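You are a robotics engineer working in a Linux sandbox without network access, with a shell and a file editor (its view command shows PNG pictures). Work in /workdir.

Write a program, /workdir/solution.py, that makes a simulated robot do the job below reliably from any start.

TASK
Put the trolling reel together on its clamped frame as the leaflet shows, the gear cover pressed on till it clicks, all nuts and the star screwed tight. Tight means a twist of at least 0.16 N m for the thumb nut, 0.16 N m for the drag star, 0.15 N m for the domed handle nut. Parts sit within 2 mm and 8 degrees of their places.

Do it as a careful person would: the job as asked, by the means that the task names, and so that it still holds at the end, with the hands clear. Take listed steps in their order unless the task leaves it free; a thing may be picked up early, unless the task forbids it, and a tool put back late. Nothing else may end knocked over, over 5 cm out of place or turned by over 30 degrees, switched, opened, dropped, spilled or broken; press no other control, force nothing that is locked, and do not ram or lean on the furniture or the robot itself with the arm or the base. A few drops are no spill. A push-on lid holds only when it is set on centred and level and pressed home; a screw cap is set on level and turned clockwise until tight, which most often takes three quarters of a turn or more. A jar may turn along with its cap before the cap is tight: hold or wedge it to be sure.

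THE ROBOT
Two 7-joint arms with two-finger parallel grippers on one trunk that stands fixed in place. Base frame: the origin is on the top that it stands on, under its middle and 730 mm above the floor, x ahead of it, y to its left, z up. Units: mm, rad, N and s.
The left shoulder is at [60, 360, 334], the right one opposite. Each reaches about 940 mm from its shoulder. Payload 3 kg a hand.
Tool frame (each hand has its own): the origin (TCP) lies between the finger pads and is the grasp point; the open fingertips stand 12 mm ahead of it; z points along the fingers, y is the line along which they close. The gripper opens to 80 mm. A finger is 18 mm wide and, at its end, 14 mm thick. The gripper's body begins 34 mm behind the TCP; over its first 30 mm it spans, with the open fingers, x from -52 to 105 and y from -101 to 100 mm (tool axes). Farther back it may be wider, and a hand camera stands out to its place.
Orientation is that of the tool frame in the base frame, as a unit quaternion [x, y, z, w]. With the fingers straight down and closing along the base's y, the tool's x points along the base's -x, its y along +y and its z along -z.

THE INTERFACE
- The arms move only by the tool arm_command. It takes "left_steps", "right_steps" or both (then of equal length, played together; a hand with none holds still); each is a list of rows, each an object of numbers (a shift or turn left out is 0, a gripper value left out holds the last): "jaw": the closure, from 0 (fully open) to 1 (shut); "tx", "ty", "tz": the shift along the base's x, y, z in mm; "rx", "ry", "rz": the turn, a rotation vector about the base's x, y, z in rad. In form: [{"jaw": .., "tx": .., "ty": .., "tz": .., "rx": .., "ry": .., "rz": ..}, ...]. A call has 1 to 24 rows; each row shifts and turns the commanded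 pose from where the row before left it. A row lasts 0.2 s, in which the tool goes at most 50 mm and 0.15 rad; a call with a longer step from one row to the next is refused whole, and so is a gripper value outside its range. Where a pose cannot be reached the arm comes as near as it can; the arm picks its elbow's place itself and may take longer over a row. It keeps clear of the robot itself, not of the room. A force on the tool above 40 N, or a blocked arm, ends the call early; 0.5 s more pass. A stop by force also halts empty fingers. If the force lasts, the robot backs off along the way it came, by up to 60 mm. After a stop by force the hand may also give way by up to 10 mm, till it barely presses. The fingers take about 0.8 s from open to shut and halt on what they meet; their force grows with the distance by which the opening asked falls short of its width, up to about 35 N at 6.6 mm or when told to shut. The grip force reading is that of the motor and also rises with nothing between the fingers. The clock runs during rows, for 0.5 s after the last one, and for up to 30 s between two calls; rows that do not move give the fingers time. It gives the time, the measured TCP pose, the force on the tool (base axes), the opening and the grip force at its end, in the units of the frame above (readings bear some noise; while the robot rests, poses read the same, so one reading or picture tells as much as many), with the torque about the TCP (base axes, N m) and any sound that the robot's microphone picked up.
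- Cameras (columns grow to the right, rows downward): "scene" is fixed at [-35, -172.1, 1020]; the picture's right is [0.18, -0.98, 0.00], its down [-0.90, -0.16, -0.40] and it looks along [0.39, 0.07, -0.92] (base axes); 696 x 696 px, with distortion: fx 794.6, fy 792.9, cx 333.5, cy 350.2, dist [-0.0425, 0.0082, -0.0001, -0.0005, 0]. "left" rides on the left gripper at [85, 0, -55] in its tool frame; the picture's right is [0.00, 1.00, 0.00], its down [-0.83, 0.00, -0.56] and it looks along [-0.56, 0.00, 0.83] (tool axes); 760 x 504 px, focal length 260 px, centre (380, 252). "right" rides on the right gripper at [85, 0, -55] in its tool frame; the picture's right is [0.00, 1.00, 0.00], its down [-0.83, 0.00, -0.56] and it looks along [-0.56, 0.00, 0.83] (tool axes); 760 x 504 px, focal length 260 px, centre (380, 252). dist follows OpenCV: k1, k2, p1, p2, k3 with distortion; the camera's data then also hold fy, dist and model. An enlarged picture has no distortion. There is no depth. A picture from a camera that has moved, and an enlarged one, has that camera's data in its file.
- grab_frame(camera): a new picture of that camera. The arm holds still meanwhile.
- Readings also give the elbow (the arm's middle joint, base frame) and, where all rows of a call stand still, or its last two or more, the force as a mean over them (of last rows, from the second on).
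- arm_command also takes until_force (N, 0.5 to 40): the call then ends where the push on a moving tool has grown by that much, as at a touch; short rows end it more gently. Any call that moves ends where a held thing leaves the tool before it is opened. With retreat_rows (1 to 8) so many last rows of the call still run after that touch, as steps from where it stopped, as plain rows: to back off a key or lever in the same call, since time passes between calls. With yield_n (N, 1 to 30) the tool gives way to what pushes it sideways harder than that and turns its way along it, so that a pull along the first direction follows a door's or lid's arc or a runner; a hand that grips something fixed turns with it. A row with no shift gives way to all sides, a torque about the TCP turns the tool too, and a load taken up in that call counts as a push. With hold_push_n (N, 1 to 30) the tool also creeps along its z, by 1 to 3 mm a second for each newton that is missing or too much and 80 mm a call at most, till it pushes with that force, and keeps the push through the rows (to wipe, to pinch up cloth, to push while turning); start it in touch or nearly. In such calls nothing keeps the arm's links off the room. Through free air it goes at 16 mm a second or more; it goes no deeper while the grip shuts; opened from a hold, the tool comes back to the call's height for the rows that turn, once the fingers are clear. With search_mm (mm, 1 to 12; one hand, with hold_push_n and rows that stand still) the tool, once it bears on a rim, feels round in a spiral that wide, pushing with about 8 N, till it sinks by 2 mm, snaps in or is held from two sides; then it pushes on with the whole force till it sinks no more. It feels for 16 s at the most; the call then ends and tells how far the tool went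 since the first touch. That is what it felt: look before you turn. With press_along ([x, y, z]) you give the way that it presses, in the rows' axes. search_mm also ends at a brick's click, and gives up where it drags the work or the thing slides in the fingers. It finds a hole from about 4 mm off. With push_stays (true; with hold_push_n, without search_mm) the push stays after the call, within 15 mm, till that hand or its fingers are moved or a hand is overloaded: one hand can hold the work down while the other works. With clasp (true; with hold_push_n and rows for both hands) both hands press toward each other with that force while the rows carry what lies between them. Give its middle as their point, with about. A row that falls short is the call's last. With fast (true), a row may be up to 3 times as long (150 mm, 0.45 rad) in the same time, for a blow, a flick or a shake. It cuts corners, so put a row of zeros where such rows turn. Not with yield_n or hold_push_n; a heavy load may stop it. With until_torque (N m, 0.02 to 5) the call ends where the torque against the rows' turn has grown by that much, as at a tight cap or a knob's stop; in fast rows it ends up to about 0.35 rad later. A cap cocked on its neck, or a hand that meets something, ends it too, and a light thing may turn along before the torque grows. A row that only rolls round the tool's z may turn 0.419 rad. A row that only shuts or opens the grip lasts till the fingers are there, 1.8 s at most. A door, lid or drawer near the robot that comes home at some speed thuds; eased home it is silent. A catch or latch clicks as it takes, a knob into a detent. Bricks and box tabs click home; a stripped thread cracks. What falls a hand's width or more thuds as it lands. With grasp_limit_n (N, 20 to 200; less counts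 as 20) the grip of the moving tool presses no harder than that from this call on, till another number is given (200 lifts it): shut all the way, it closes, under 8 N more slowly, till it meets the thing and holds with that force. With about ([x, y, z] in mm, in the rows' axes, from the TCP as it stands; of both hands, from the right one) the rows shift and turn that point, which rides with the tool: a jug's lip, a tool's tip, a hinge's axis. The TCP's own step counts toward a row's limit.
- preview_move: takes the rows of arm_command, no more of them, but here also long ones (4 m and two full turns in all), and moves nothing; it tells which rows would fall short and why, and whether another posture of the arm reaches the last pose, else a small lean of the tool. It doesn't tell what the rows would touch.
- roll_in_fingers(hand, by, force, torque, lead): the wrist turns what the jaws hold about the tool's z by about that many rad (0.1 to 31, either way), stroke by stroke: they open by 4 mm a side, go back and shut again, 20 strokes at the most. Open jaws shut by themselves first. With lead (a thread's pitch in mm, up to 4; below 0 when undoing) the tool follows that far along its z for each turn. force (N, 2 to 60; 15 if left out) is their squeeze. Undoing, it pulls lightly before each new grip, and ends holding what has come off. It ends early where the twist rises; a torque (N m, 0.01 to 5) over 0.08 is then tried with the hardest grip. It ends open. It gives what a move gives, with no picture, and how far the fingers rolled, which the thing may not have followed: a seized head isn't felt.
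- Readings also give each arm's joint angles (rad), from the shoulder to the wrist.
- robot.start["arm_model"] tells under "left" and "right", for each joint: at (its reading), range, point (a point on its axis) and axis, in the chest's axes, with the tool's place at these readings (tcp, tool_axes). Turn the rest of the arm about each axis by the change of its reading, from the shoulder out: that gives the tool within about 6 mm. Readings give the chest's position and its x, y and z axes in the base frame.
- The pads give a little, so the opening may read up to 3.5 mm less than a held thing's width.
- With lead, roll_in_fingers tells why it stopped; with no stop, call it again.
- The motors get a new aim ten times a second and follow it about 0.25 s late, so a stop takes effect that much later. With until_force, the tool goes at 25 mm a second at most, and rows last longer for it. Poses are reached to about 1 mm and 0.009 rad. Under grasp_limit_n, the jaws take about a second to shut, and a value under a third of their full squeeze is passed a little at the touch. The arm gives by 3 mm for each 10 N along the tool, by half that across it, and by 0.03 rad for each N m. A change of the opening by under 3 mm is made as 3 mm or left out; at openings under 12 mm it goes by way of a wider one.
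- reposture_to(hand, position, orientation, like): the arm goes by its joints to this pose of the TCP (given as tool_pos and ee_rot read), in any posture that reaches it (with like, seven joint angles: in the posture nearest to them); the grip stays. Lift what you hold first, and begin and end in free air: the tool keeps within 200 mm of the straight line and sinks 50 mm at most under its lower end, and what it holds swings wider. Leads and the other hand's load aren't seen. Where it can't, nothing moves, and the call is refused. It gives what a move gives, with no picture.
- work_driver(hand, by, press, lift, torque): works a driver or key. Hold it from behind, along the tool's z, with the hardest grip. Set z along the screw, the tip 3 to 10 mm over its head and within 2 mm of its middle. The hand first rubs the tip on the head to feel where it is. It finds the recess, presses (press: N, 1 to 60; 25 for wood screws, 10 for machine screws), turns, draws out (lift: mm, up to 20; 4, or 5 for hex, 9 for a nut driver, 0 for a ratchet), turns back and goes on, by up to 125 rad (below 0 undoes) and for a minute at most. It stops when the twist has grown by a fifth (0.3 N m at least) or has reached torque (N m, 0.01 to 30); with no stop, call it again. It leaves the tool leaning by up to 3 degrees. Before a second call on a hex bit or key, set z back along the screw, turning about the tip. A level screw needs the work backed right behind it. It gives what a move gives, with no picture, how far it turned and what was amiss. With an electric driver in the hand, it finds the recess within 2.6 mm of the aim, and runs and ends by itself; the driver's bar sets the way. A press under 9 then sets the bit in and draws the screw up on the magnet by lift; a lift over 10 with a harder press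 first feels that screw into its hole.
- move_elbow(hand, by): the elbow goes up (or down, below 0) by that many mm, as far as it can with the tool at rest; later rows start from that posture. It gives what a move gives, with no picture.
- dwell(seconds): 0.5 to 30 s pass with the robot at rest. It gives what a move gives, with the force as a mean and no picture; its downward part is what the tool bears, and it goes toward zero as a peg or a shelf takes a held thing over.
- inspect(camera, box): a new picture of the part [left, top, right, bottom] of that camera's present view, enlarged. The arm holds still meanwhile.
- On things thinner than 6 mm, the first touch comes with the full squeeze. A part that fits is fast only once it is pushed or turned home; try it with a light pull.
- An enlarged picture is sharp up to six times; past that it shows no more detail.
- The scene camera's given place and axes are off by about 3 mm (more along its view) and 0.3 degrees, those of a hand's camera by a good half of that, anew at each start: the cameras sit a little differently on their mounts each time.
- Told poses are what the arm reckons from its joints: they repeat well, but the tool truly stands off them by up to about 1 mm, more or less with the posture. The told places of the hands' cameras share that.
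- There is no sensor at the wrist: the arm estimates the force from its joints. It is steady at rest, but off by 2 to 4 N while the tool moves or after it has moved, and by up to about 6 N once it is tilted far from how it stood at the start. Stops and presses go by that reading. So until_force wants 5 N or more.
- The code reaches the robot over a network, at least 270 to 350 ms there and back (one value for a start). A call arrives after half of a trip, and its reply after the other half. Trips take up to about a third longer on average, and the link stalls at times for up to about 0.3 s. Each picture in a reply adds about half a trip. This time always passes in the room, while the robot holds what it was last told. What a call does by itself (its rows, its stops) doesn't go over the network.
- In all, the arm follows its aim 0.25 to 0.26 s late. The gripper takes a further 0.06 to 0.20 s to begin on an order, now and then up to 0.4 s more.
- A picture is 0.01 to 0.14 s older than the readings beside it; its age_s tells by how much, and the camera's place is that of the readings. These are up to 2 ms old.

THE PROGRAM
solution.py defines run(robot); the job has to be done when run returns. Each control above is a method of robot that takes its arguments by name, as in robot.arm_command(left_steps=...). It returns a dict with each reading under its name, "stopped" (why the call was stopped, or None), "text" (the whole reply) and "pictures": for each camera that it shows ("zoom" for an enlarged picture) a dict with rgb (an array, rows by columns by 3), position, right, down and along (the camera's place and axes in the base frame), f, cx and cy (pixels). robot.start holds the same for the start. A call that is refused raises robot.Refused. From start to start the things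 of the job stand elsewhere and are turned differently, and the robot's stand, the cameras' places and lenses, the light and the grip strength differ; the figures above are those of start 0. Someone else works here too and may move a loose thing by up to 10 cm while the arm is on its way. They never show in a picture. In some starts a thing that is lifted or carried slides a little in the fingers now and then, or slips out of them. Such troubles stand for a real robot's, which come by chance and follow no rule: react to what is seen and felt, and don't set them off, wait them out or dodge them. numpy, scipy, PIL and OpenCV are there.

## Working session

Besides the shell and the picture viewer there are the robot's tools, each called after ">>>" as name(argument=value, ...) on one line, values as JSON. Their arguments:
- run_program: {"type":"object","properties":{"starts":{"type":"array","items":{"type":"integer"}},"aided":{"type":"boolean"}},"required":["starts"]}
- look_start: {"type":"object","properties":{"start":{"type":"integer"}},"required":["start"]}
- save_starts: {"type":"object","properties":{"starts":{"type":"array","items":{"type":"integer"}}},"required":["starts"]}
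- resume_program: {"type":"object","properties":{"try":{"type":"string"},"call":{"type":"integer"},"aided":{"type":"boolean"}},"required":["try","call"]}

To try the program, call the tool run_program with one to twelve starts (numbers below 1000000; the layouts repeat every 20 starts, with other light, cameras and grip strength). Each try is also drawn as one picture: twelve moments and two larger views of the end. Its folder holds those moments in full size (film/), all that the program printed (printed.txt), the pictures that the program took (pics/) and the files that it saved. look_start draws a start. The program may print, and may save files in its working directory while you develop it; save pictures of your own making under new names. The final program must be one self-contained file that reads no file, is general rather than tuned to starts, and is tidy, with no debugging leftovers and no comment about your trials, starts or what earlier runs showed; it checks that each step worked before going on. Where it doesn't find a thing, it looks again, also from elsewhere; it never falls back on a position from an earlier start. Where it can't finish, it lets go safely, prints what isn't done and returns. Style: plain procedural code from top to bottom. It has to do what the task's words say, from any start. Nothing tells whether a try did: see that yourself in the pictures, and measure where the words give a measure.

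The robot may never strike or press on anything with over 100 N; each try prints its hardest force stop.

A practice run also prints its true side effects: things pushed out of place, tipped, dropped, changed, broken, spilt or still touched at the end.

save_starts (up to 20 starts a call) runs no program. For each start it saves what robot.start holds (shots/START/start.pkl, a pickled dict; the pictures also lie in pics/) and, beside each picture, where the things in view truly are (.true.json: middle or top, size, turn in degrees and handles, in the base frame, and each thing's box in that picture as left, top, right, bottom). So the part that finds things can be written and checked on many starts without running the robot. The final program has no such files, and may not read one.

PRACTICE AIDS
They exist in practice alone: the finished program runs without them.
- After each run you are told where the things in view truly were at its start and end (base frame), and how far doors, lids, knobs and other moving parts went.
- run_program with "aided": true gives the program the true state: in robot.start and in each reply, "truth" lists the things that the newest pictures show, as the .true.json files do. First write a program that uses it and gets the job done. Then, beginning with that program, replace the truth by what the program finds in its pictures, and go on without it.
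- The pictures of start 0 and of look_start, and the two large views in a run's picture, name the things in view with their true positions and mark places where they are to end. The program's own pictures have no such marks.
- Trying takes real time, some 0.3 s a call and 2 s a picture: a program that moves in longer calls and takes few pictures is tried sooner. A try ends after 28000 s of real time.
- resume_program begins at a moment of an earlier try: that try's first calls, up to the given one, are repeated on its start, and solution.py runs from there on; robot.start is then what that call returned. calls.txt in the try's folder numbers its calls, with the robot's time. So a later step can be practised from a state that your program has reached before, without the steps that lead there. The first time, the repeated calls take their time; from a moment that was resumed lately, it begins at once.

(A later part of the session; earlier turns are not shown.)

View /workdir/v/sc1.png

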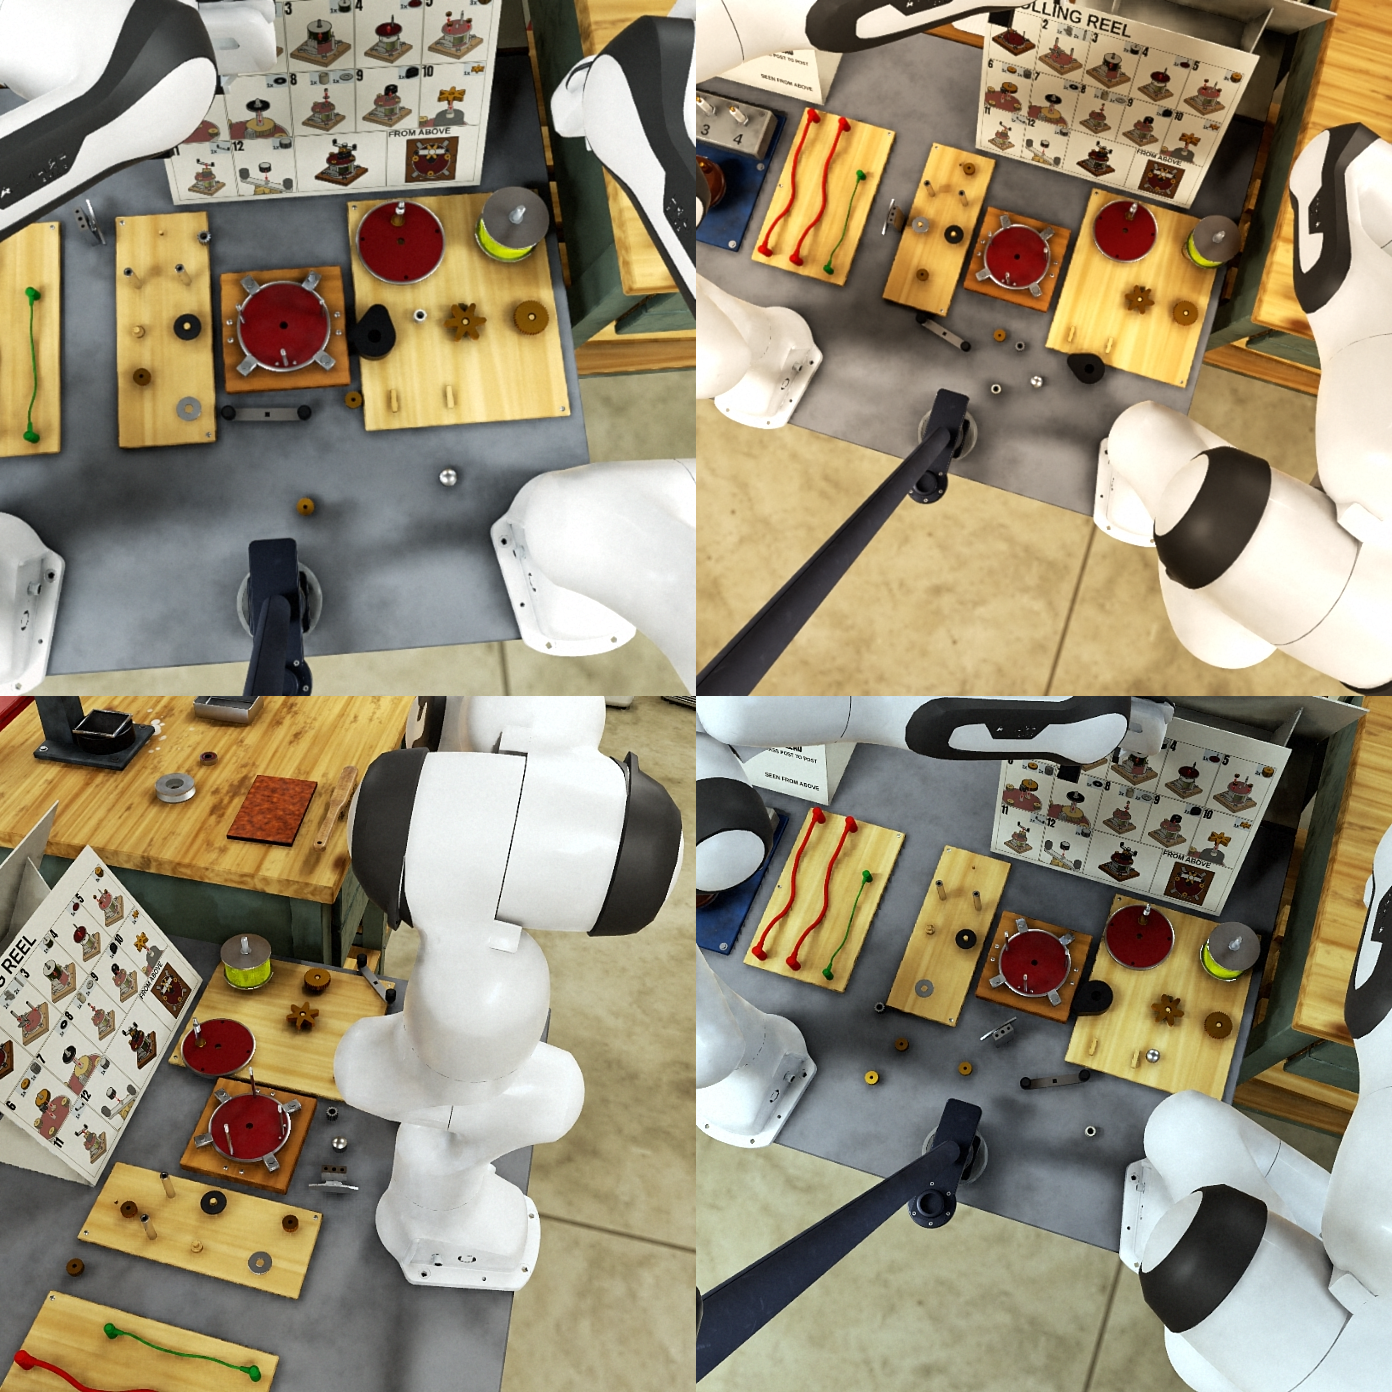

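```bash
cd /workdir; python3 - <<'E'
import cv2,numpy as np
ims=[cv2.imread(f'shots/{s}/pics/000_scene.png') for s in (9,10,11,16,17,19)]
cv2.imwrite(f'v/a.png',np.vstack([np.hstack(ims[:3]),np.hstack(ims[3:])]))
E
cat > solution.py <<'E'
import numpy as np, cv2
def run(robot):
    # look at leaflet from the scene camera and the hand
    r=robot.arm_command(left_steps=[{"ty":40,"tx":-10}]*8)
    print(r['text'])
    r=robot.grab_frame(camera="scene")
    for box in ([205,60,375,230],[375,70,545,240],[205,140,375,310],[375,140,545,310],[200,300,360,460]):
        r=robot.inspect(camera="scene",box=box)
        print(r['text'])
        print({k:(v if k!='rgb' else v.shape) for k,v in r['pictures']['zoom'].items()})
E
```

```text
(no output)
```

View /workdir/v/a.png

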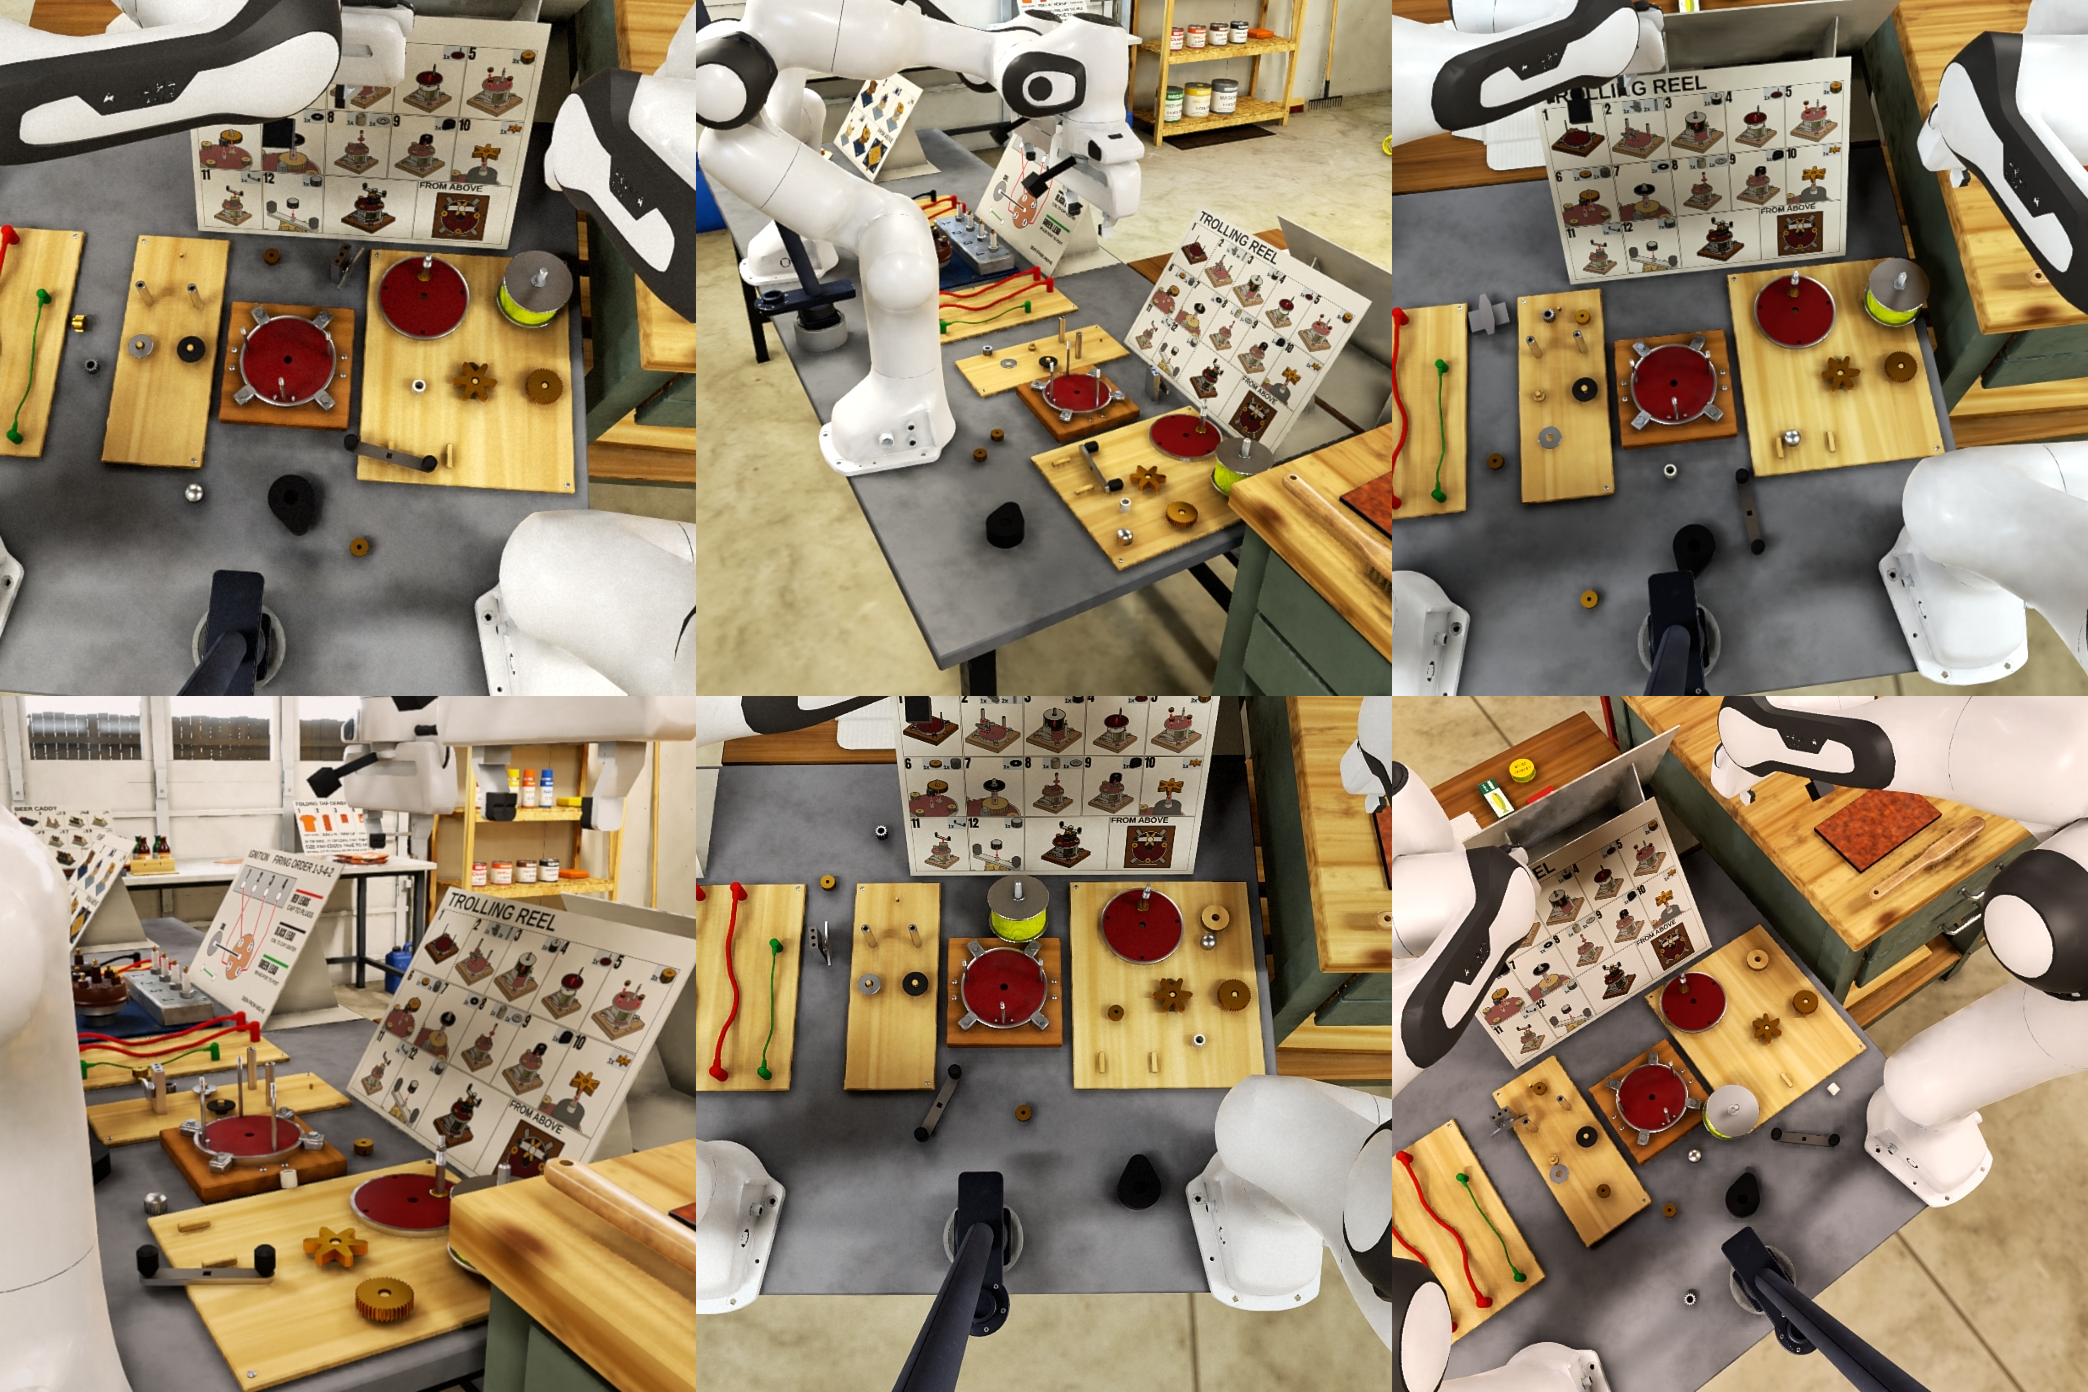

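>>> run_program(starts=[0], aided=true)

```text
start 0: the program ran to its end; ended at 6 s after 7 calls; force stops 0; side effects: none; picture: runs/002_start0/film.png
truly, at the start (base frame, mm): reel pillar middle [415.0, 100.0, 36.0], turned -90.0 degrees; reel pillar middle [415.0, 165.0, 36.0], turned -90.0 degrees; reel foot middle [534.0, 174.0, 28.0], turned -138.0 degrees; wound reel spool middle [450.0, -330.0, 56.0], turned -90.0 degrees; reel head plate middle [445.0, -197.0, 43.0], turned -90.0 degrees; small pinion middle [249.0, 119.0, 15.0], turned 113.0 degrees; main gear middle [330.0, -347.0, 19.0], turned -90.0 degrees; black drag washer middle [350.0, 100.0, 19.0], turned -90.0 degrees; steel washer middle [293.0, 173.0, 9.0], turned -84.0 degrees; white spacer sleeve middle [260.0, -235.0, 16.0], turned 151.0 degrees; reel handle middle [134.0, -25.0, 15.0], turned -179.0 degrees; thumb nut middle [207.0, -183.0, 15.0], turned -35.0 degrees; thumb nut middle [287.0, -194.0, 15.0], turned 17.0 degrees; thumb nut middle [86.0, 41.0, 7.0], turned 12.0 degrees; gear cover middle [468.0, -7.0, 12.0], turned 6.0 degrees; drag star middle [330.0, -260.0, 19.0], turned -90.0 degrees
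truly, at the end (base frame, mm): reel pillar middle [415.0, 100.0, 36.0], turned -90.0 degrees; reel pillar middle [415.0, 165.0, 36.0], turned -90.0 degrees; reel foot middle [534.0, 174.0, 28.0], turned -138.0 degrees; wound reel spool middle [450.0, -330.0, 56.0], turned -90.0 degrees; reel head plate middle [445.0, -197.0, 43.0], turned -90.0 degrees; small pinion middle [249.0, 119.0, 15.0], turned 113.0 degrees; main gear middle [330.0, -347.0, 19.0], turned -90.0 degrees; black drag washer middle [350.0, 100.0, 19.0], turned -90.0 degrees; steel washer middle [293.0, 173.0, 9.0], turned -84.0 degrees; white spacer sleeve middle [260.0, -235.0, 16.0], turned 151.0 degrees; reel handle middle [134.0, -25.0, 15.0], turned -179.0 degrees; thumb nut middle [207.0, -183.0, 15.0], turned -35.0 degrees; thumb nut middle [287.0, -194.0, 15.0], turned 17.0 degrees; thumb nut middle [86.0, 41.0, 7.0], turned 12.0 degrees; gear cover middle [468.0, -7.0, 12.0], turned 6.0 degrees; drag star middle [330.0, -260.0, 19.0], turned -90.0 degrees
clock: 2.4
left_tool_pos: [440.1, 283.3, 390.7]
left_ee_rot: [0.0, 1.0, -0.002, 0.001]
left_ft_force: [-0.1, -1.7, 1.2]
left_torque: [0.01, 0.06, 0.07]
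left_grip_width: 79.9
left_grip_force: 0.0
left_joint angles: [0.431, -0.546, -0.199, 2.443, -0.106, 1.236, 0.295]
left_elbow: [-19.9, 415.1, 645.9]
right_tool_pos: [323.9, -474.5, 312.2]
right_ee_rot: [0.0, 1.0, 0.001, 0.0]
right_ft_force: [-0.4, 0.0, -0.1]
right_torque: [-0.12, -0.14, 0.0]
right_grip_width: 79.9
right_grip_force: 0.1
right_joint angles: [0.044, -0.927, -0.428, 2.838, -0.361, 1.208, -0.089]
right_elbow: [-146.2, -403.1, 583.8]
left joints allow a turn about the tool's z of: [4.887, -2.793]
chest position: [-0.0, 0.0, 334.1]
chest axes: [[1.0, 0.0001, 0.0], [-0.0001, 1.0, 0.0], [0.0, 0.0, 1.0]]
4.04 times; it has an f, cx and cy of its own
{'position': array([ -35. , -172.1, 1020. ]), 'right': array([ 0.1755, -0.9845,  0.    ]), 'down': array([-0.9019, -0.1608, -0.4009]), 'along': array([ 0.3947,  0.0704, -0.9161]), 'f': 3213.6, 'cx': 524.6, 'cy': 1183.6, 'age_s': 0.107, 'rgb': (696, 696, 3)}
4.03 times; it has an f, cx and cy of its own
{'position': array([ -35. , -172.1, 1020. ]), 'right': array([ 0.1755, -0.9845,  0.    ]), 'down': array([-0.9019, -0.1608, -0.4009]), 'along': array([ 0.3947,  0.0704, -0.9161]), 'f': 3204.1, 'cx': -166.0, 'cy': 1141.8, 'age_s': 0.12, 'rgb': (696, 696, 3)}
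4.07 times; it has an f, cx and cy of its own
{'position': array([ -35. , -172.1, 1020. ]), 'right': array([ 0.1755, -0.9845,  0.    ]), 'down': array([-0.9019, -0.1608, -0.4009]), 'along': array([ 0.3947,  0.0704, -0.9161]), 'f': 3231.1, 'cx': 525.4, 'cy': 859.8, 'age_s': 0.11, 'rgb': (696, 696, 3)}
4.05 times; it has an f, cx and cy of its own
{'position': array([ -35. , -172.1, 1020. ]), 'right': array([ 0.1755, -0.9845,  0.    ]), 'down': array([-0.9019, -0.1608, -0.4009]), 'along': array([ 0.3947,  0.0704, -0.9161]), 'f': 3221.5, 'cx': -167.6, 'cy': 859.3, 'age_s': 0.12, 'rgb': (696, 696, 3)}
4.33 times; it has an f, cx and cy of its own
{'position': array([ -35. , -172.1, 1020. ]), 'right': array([ 0.1755, -0.9845,  0.    ]), 'down': array([-0.9019, -0.1608, -0.4009]), 'along': array([ 0.3947,  0.0704, -0.9161]), 'f': 3442.7, 'cx': 580.1, 'cy': 218.3, 'age_s': 0.12, 'rgb': (696, 696, 3)}
```

```bash
cd /workdir; ls -R runs/002_start0 | head -60; cat runs/002_start0/calls.txt; python3 - <<'E'
import cv2,numpy as np,glob
fs=sorted(glob.glob('runs/002_start0/pics/*zoom*.png'));print(fs)
ims=[cv2.imread(f) for f in fs]
cv2.imwrite(f'v/a.png',np.vstack([np.hstack(ims[:2]),np.hstack(ims[2:4])]))
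E
```

```text
runs/002_start0:
calls.txt
film
film.png
pics
printed.txt
solution.py

runs/002_start0/film:
00_0s.png
01_0s.png
02_0s.png
03_3s.png
04_3s.png
05_3s.png
06_3s.png
07_3s.png
08_3s.png
09_6s.png
10_6s.png
11_6s.png

runs/002_start0/pics:
000_left.json
000_left.png
000_right.json
000_right.png
000_scene.json
000_scene.png
002_scene.json
002_scene.png
003_zoom.json
003_zoom.png
004_zoom.json
004_zoom.png
005_zoom.json
005_zoom.png
006_zoom.json
006_zoom.png
007_zoom.json
007_zoom.png
1 2.4 s arm_command
2 2.7 s grab_frame
3 3.2 s inspect
4 3.7 s inspect
5 4.2 s inspect
6 4.8 s inspect
7 5.3 s inspect
['runs/002_start0/pics/003_zoom.png', 'runs/002_start0/pics/004_zoom.png', 'runs/002_start0/pics/005_zoom.png', 'runs/002_start0/pics/006_zoom.png', 'runs/002_start0/pics/007_zoom.png']
```

View /workdir/v/a.png

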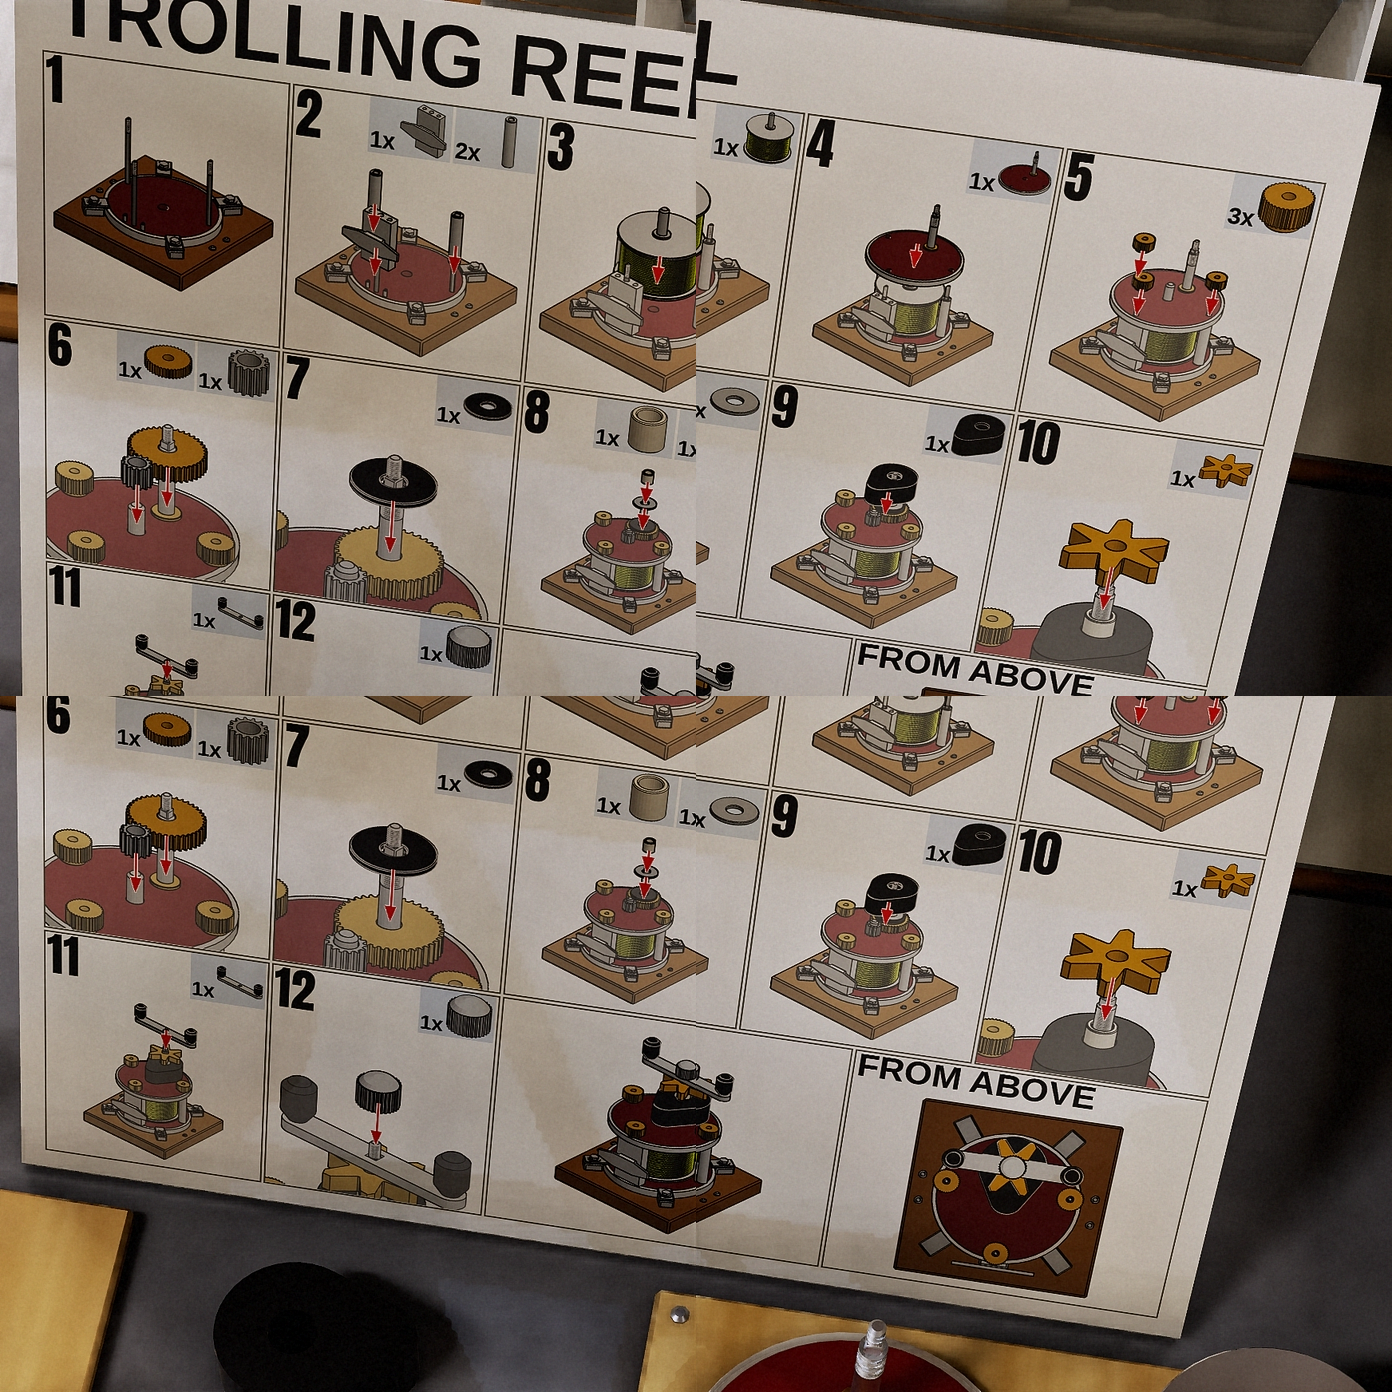

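```bash
cd /workdir; mkdir -p dev
cat > dev/lib0.py <<'E'
import numpy as np, cv2, pickle, time
from scipy.spatial.transform import Rotation as Rot
S={}
def upd(r):
    S['r']=r
    return r
def pose(h):
    r=S['r']; return np.array(r[h+'_tool_pos']),Rot.from_quat(r[h+'_ee_rot']).as_matrix()
def down(yaw=0,tilt=0):
    return Rot.from_euler('z',yaw,degrees=True).as_matrix()@Rot.from_euler('y',180+tilt,degrees=True).as_matrix()
def rows(d,rv,step=45,rs=0.14):
    n=int(max(1,np.ceil(np.linalg.norm(d)/step),np.ceil(np.linalg.norm(rv)/rs)))
    return [dict(tx=d[0]/n,ty=d[1]/n,tz=d[2]/n,rx=rv[0]/n,ry=rv[1]/n,rz=rv[2]/n) for _ in range(n)]
def cmd(h,rw,**k):
    for i in range(0,len(rw),24):
        r=upd(S['robot'].arm_command(**{h+'_steps':[{a:float(b) for a,b in x.items()} for x in rw[i:i+24]]},**k))
        if r['stopped']: print('STOP',r['stopped']); break
    return r
def goto(h,p,R=None,step=45,**k):
    p0,R0=pose(h)
    if R is None: R=R0
    r=cmd(h,rows(np.array(p,float)-p0,Rot.from_matrix(R@R0.T).as_rotvec(),step),**k)
    p1,R1=pose(h)
    e=np.linalg.norm(p1-p)
    if e>3: print('short',h,np.round(p,1),p1,[l for l in r['text'].split('\n') if ':' not in l or len(l)>90])
    return r
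CAM=np.array([85,0,-55.])
def proj(pic,P):
    d=np.asarray(P,float)-pic['position']
    z=d@pic['along']
    return np.stack([pic['cx']+pic['f']*(d@pic['right'])/z,pic['cy']+pic['f']*(d@pic['down'])/z],-1)
def campic(h):
    p,R=pose(h)
    return dict(position=p+R@CAM,right=R@[0,1,0],down=R@[-.8266,0,-.5628],along=R@[-.5628,0,.8266],f=259.6,cx=380,cy=252)
def zoom(h,P,rad):
    c=campic(h); u=proj(c,P); s=max(42,260*rad/((np.array(P)-c['position'])@c['along']))
    b=[int(u[0]-s*1.5),int(u[1]-s),int(u[0]+s*1.5),int(u[1]+s)]
    b=[max(0,b[0]),max(0,b[1]),min(760,b[2]),min(504,b[3])]
    return S['robot'].inspect(camera=h,box=b)['pictures']['zoom']
def init(robot):
    S['robot']=robot; upd(robot.start)
E
cat > dev/e1.py <<'E'
def run(robot):
    init(robot)
    print(robot.start.get('truth'))
    h='left'
    goto(h,[400,130,200],down(0))
    r=robot.grab_frame(camera=h); print(r.keys(), r['text'])
    for P,rad in (([415,100,36],40),([350,100,19],25),([293,173,9],25),([350,165,15],25)):
        goto(h,[P[0]+5,P[1],130]); zoom(h,P,rad)
    goto(h,[310,119,130]);zoom(h,[249,119,15],15)
    goto(h,[310,119,200]);goto(h,[330,-25,200]);robot.grab_frame(camera=h);zoom(h,[350,-25,50],90)
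    goto(h,[435,-25,170]);zoom(h,[350,-25,40],90)
    zoom(h,[468,-7,12],45)
    goto(h,[435,-25,250]);goto(h,[400,250,300])
    h='right'
    goto(h,[400,-260,220],down(0));robot.grab_frame(camera=h)
    zoom(h,[450,-330,56],60);zoom(h,[445,-197,43],70);zoom(h,[475,-197,55],30)
    goto(h,[330,-260,130]);zoom(h,[330,-260,19],30);zoom(h,[330,-347,19],30);zoom(h,[260,-235,16],20);zoom(h,[287,-194,15],20)
    goto(h,[330,-260,220]);goto(h,[480,-197,220]);zoom(h,[445,-197,15],70)
    goto(h,[250,-60,220]);goto(h,[250,-60,120]);robot.grab_frame(camera=h)
    zoom(h,[134,-25,15],60);zoom(h,[225,45,10],20)
E
cat dev/lib0.py dev/e1.py > solution.py
```

```text
(no output)
```

>>> run_program(starts=[0], aided=true)

```text
start 0: the program ran to its end; ended at 40 s after 39 calls; force stops 0; side effects: none; picture: runs/003_start0/film.png
truly, at the start (base frame, mm): reel pillar middle [415.0, 100.0, 36.0], turned -90.0 degrees; reel pillar middle [415.0, 165.0, 36.0], turned -90.0 degrees; reel foot middle [534.0, 174.0, 28.0], turned -138.0 degrees; wound reel spool middle [450.0, -330.0, 56.0], turned -90.0 degrees; reel head plate middle [445.0, -197.0, 43.0], turned -90.0 degrees; small pinion middle [249.0, 119.0, 15.0], turned 113.0 degrees; main gear middle [330.0, -347.0, 19.0], turned -90.0 degrees; black drag washer middle [350.0, 100.0, 19.0], turned -90.0 degrees; steel washer middle [293.0, 173.0, 9.0], turned -84.0 degrees; white spacer sleeve middle [260.0, -235.0, 16.0], turned 151.0 degrees; reel handle middle [134.0, -25.0, 15.0], turned -179.0 degrees; thumb nut middle [207.0, -183.0, 15.0], turned -35.0 degrees; thumb nut middle [287.0, -194.0, 15.0], turned 17.0 degrees; thumb nut middle [86.0, 41.0, 7.0], turned 12.0 degrees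; gear cover middle [468.0, -7.0, 12.0], turned 6.0 degrees; drag star middle [330.0, -260.0, 19.0], turned -90.0 degrees
truly, at the end (base frame, mm): reel pillar middle [415.0, 100.0, 36.0], turned -90.0 degrees; reel pillar middle [415.0, 165.0, 36.0], turned -90.0 degrees; reel foot middle [534.0, 174.0, 28.0], turned -138.0 degrees; wound reel spool middle [450.0, -330.0, 56.0], turned -90.0 degrees; reel head plate middle [445.0, -197.0, 43.0], turned -90.0 degrees; small pinion middle [249.0, 119.0, 15.0], turned 113.0 degrees; main gear middle [330.0, -347.0, 19.0], turned -90.0 degrees; black drag washer middle [350.0, 100.0, 19.0], turned -90.0 degrees; steel washer middle [293.0, 173.0, 9.0], turned -84.0 degrees; white spacer sleeve middle [260.0, -235.0, 16.0], turned 151.0 degrees; reel handle middle [134.0, -25.0, 15.0], turned -179.0 degrees; thumb nut middle [207.0, -183.0, 15.0], turned -35.0 degrees; thumb nut middle [287.0, -194.0, 15.0], turned 17.0 degrees; thumb nut middle [86.0, 41.0, 7.0], turned 12.0 degrees; gear cover middle [468.0, -7.0, 12.0], turned 6.0 degrees; drag star middle [330.0, -260.0, 19.0], turned -90.0 degrees
[{'name': 'reel pillar', 'centre': [415.0, 100.0, 36.0], 'size': [12.0, 12.0, 56.0], 'yaw': -90.0, 'tilt': 0, 'foot_top_z': [8.0, 64.0]}, {'name': 'reel pillar', 'centre': [415.0, 165.0, 36.0], 'size': [12.0, 12.0, 56.0], 'yaw': -90.0, 'tilt': 0, 'foot_top_z': [8.0, 64.0]}, {'name': 'reel foot', 'centre': [534.0, 174.0, 28.0], 'size': [68.0, 22.0, 56.0], 'yaw': -138.0, 'tilt': 0, 'foot_top_z': [0.0, 56.0]}, {'name': 'wound reel spool', 'centre': [450.0, -330.0, 56.0], 'size': [86.0, 86.0, 92.0], 'yaw': -90.0, 'tilt': 0, 'foot_top_z': [10.0, 102.0]}, {'name': 'reel head plate', 'centre': [445.0, -197.0, 43.0], 'size':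 [120.0, 120.0, 70.0], 'yaw': -90.0, 'tilt': 0, 'foot_top_z': [8.0, 78.0]}, {'name': 'small pinion', 'centre': [249.0, 119.0, 15.0], 'size': [16.0, 16.0, 14.0], 'yaw': 113.0, 'tilt': 0, 'foot_top_z': [8.0, 22.0]}, {'name': 'main gear', 'centre': [330.0, -347.0, 19.0], 'size': [43.0, 43.0, 10.0], 'yaw': -90.0, 'tilt': 0, 'foot_top_z': [14.0, 24.0]}, {'name': 'black drag washer', 'centre': [350.0, 100.0, 19.0], 'size': [36.0, 36.0, 3.0], 'yaw': -90.0, 'tilt': 0, 'foot_top_z': [17.0, 20.0]}, {'name': 'steel washer', 'centre': [293.0, 173.0, 9.0], 'size': [32.0, 32.0, 2.0], 'yaw': -84.0, 'tilt': 0, 'foot_top_z': [8.0, 11.0]}, {'name': 'white spacer sleeve', 'centre': [260.0, -235.0, 16.0], 'size': [16.0, 16.0, 16.0], 'yaw': 151.0, 'tilt': 0, 'foot_top_z': [8.0, 24.0]}, {'name': 'reel handle', 'centre': [134.0, -25.0, 15.0], 'size': [113.0, 17.0, 30.0], 'yaw': -179.0, 'tilt': 0, 'foot_top_z': [0.0, 30.0]}, {'name': 'thumb nut', 'centre': [207.0, -183.0, 15.0], 'size': [22.0, 22.0, 14.0], 'yaw': -35.0, 'tilt': 0, 'foot_top_z': [8.0, 22.0]}, {'name': 'thumb nut', 'centre': [287.0, -194.0, 15.0], 'size': [22.0, 22.0, 14.0], 'yaw': 17.0, 'tilt': 0, 'foot_top_z': [8.0, 22.0]}, {'name': 'thumb nut', 'centre': [86.0, 41.0, 7.0], 'size': [22.0, 22.0, 14.0], 'yaw': 12.0, 'tilt': 0, 'foot_top_z': [0.0, 14.0]}, {'name': 'gear cover', 'centre': [468.0, -7.0, 12.0], 'size': [55.0, 71.0, 24.0], 'yaw': 6.0, 'tilt': 0, 'foot_top_z': [0.0, 24.0]}, {'name': 'drag star', 'centre': [330.0, -260.0, 19.0], 'size': [56.0, 48.0, 10.0], 'yaw': -90.0, 'tilt': 0, 'foot_top_z': [14.0, 24.0]}]
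dict_keys(['stopped', 'text', 'taken', 'truth', 'pictures']) taken
```

```bash
cd /workdir; cat > dev/mont.py <<'E'
import sys,cv2,numpy as np,glob,os
def mont(fs,out='v/a.png',cols=3,w=None):
    ims=[]
    for f in fs:
        im=cv2.imread(f) if isinstance(f,str) else f.copy()
        if w: im=cv2.resize(im,(w,int(im.shape[0]*w/im.shape[1])),interpolation=cv2.INTER_AREA)
        if isinstance(f,str): cv2.putText(im,os.path.basename(f)[:-4],(3,16),0,0.55,(255,255,0),2)
        ims.append(im)
    H=max(i.shape[0] for i in ims);W=max(i.shape[1] for i in ims)
    cols=min(cols,len(ims));R=(len(ims)+cols-1)//cols
    o=np.zeros((R*H,cols*W,3),np.uint8)
    for k,i in enumerate(ims): o[k//cols*H:k//cols*H+i.shape[0],k%cols*W:k%cols*W+i.shape[1]]=i
    cv2.imwrite(out,o)
if __name__=='__main__':
    run=glob.glob(f'/workdir/runs/{sys.argv[1]}*')[0]; cols=int(sys.argv[2]); w=int(sys.argv[3]) or None
    fs=[]
    for a in sys.argv[4:]:
        if '-' in a:
            lo,hi=map(int,a.split('-')); fs+=[f for f in sorted(glob.glob(run+'/pics/*.png'),key=lambda f:int(os.path.basename(f).split('_')[0])) if lo<=int(os.path.basename(f).split('_')[0])<=hi]
        else: fs+=sorted(glob.glob(run+f'/pics/{int(a):03d}_*.png'))
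    print([os.path.basename(f) for f in fs]); mont(fs,'/workdir/v/a.png',cols,w)
E
ls runs/003_start0/pics | grep png | tr '\n' ' '; python3 dev/mont.py 003 3 640 1-19
```

```text
000_left.png 000_right.png 000_scene.png 002_left.png 004_zoom.png 007_zoom.png 009_zoom.png 011_zoom.png 014_zoom.png 017_left.png 018_zoom.png 021_zoom.png 022_zoom.png 027_right.png 028_zoom.png 029_zoom.png 030_zoom.png 032_zoom.png 033_zoom.png 034_zoom.png 036_zoom.png 039_zoom.png 043_right.png 044_zoom.png 045_zoom.png ['002_left.png', '004_zoom.png', '007_zoom.png', '009_zoom.png', '011_zoom.png', '014_zoom.png', '017_left.png', '018_zoom.png']
```

View /workdir/v/a.png

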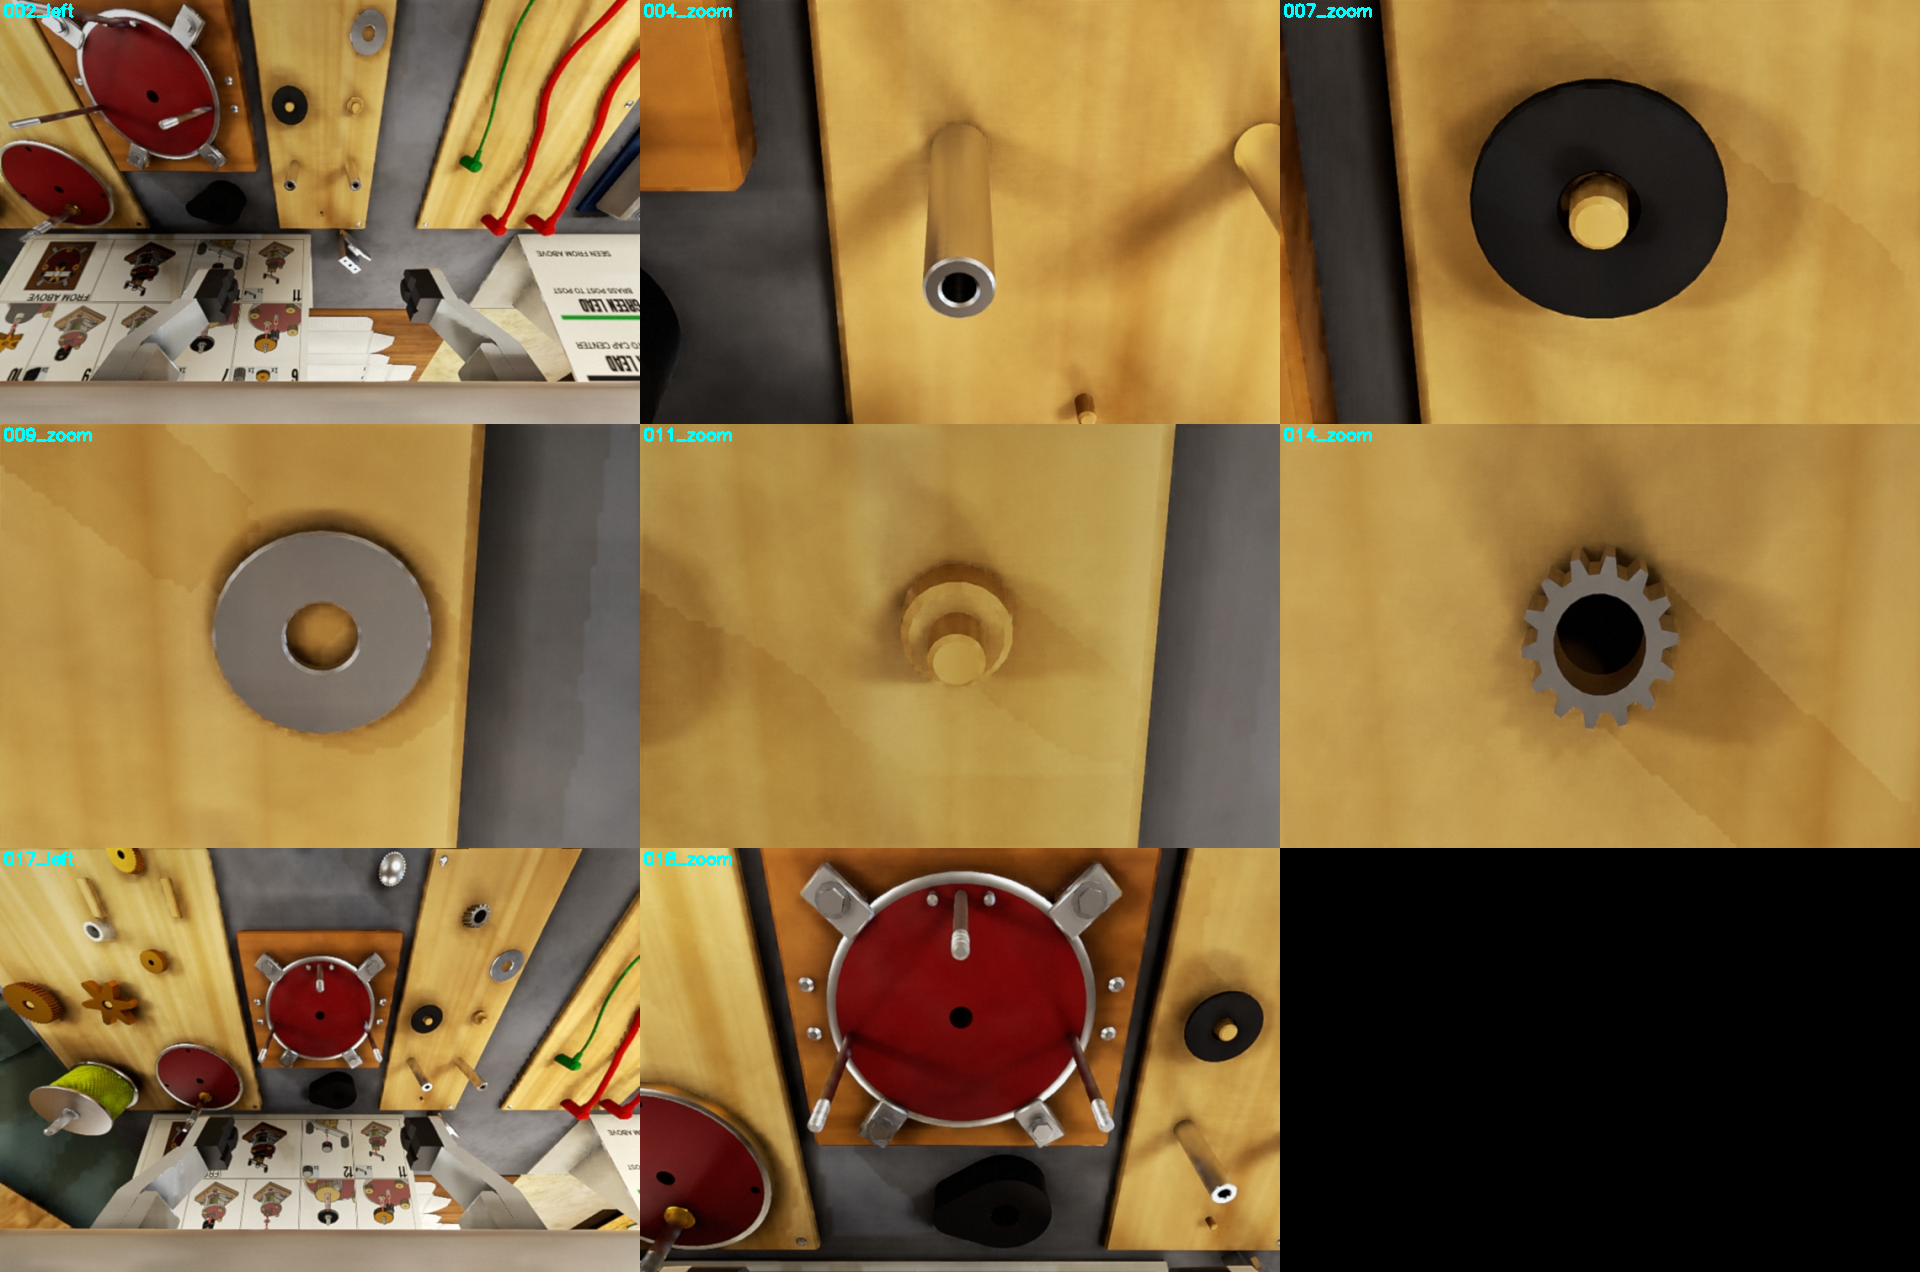

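```bash
cd /workdir; python3 dev/mont.py 003 3 600 21 22 28-39 44 45
```

```text
['021_zoom.png', '022_zoom.png', '028_zoom.png', '029_zoom.png', '030_zoom.png', '032_zoom.png', '033_zoom.png', '034_zoom.png', '036_zoom.png', '039_zoom.png', '044_zoom.png', '045_zoom.png']
```

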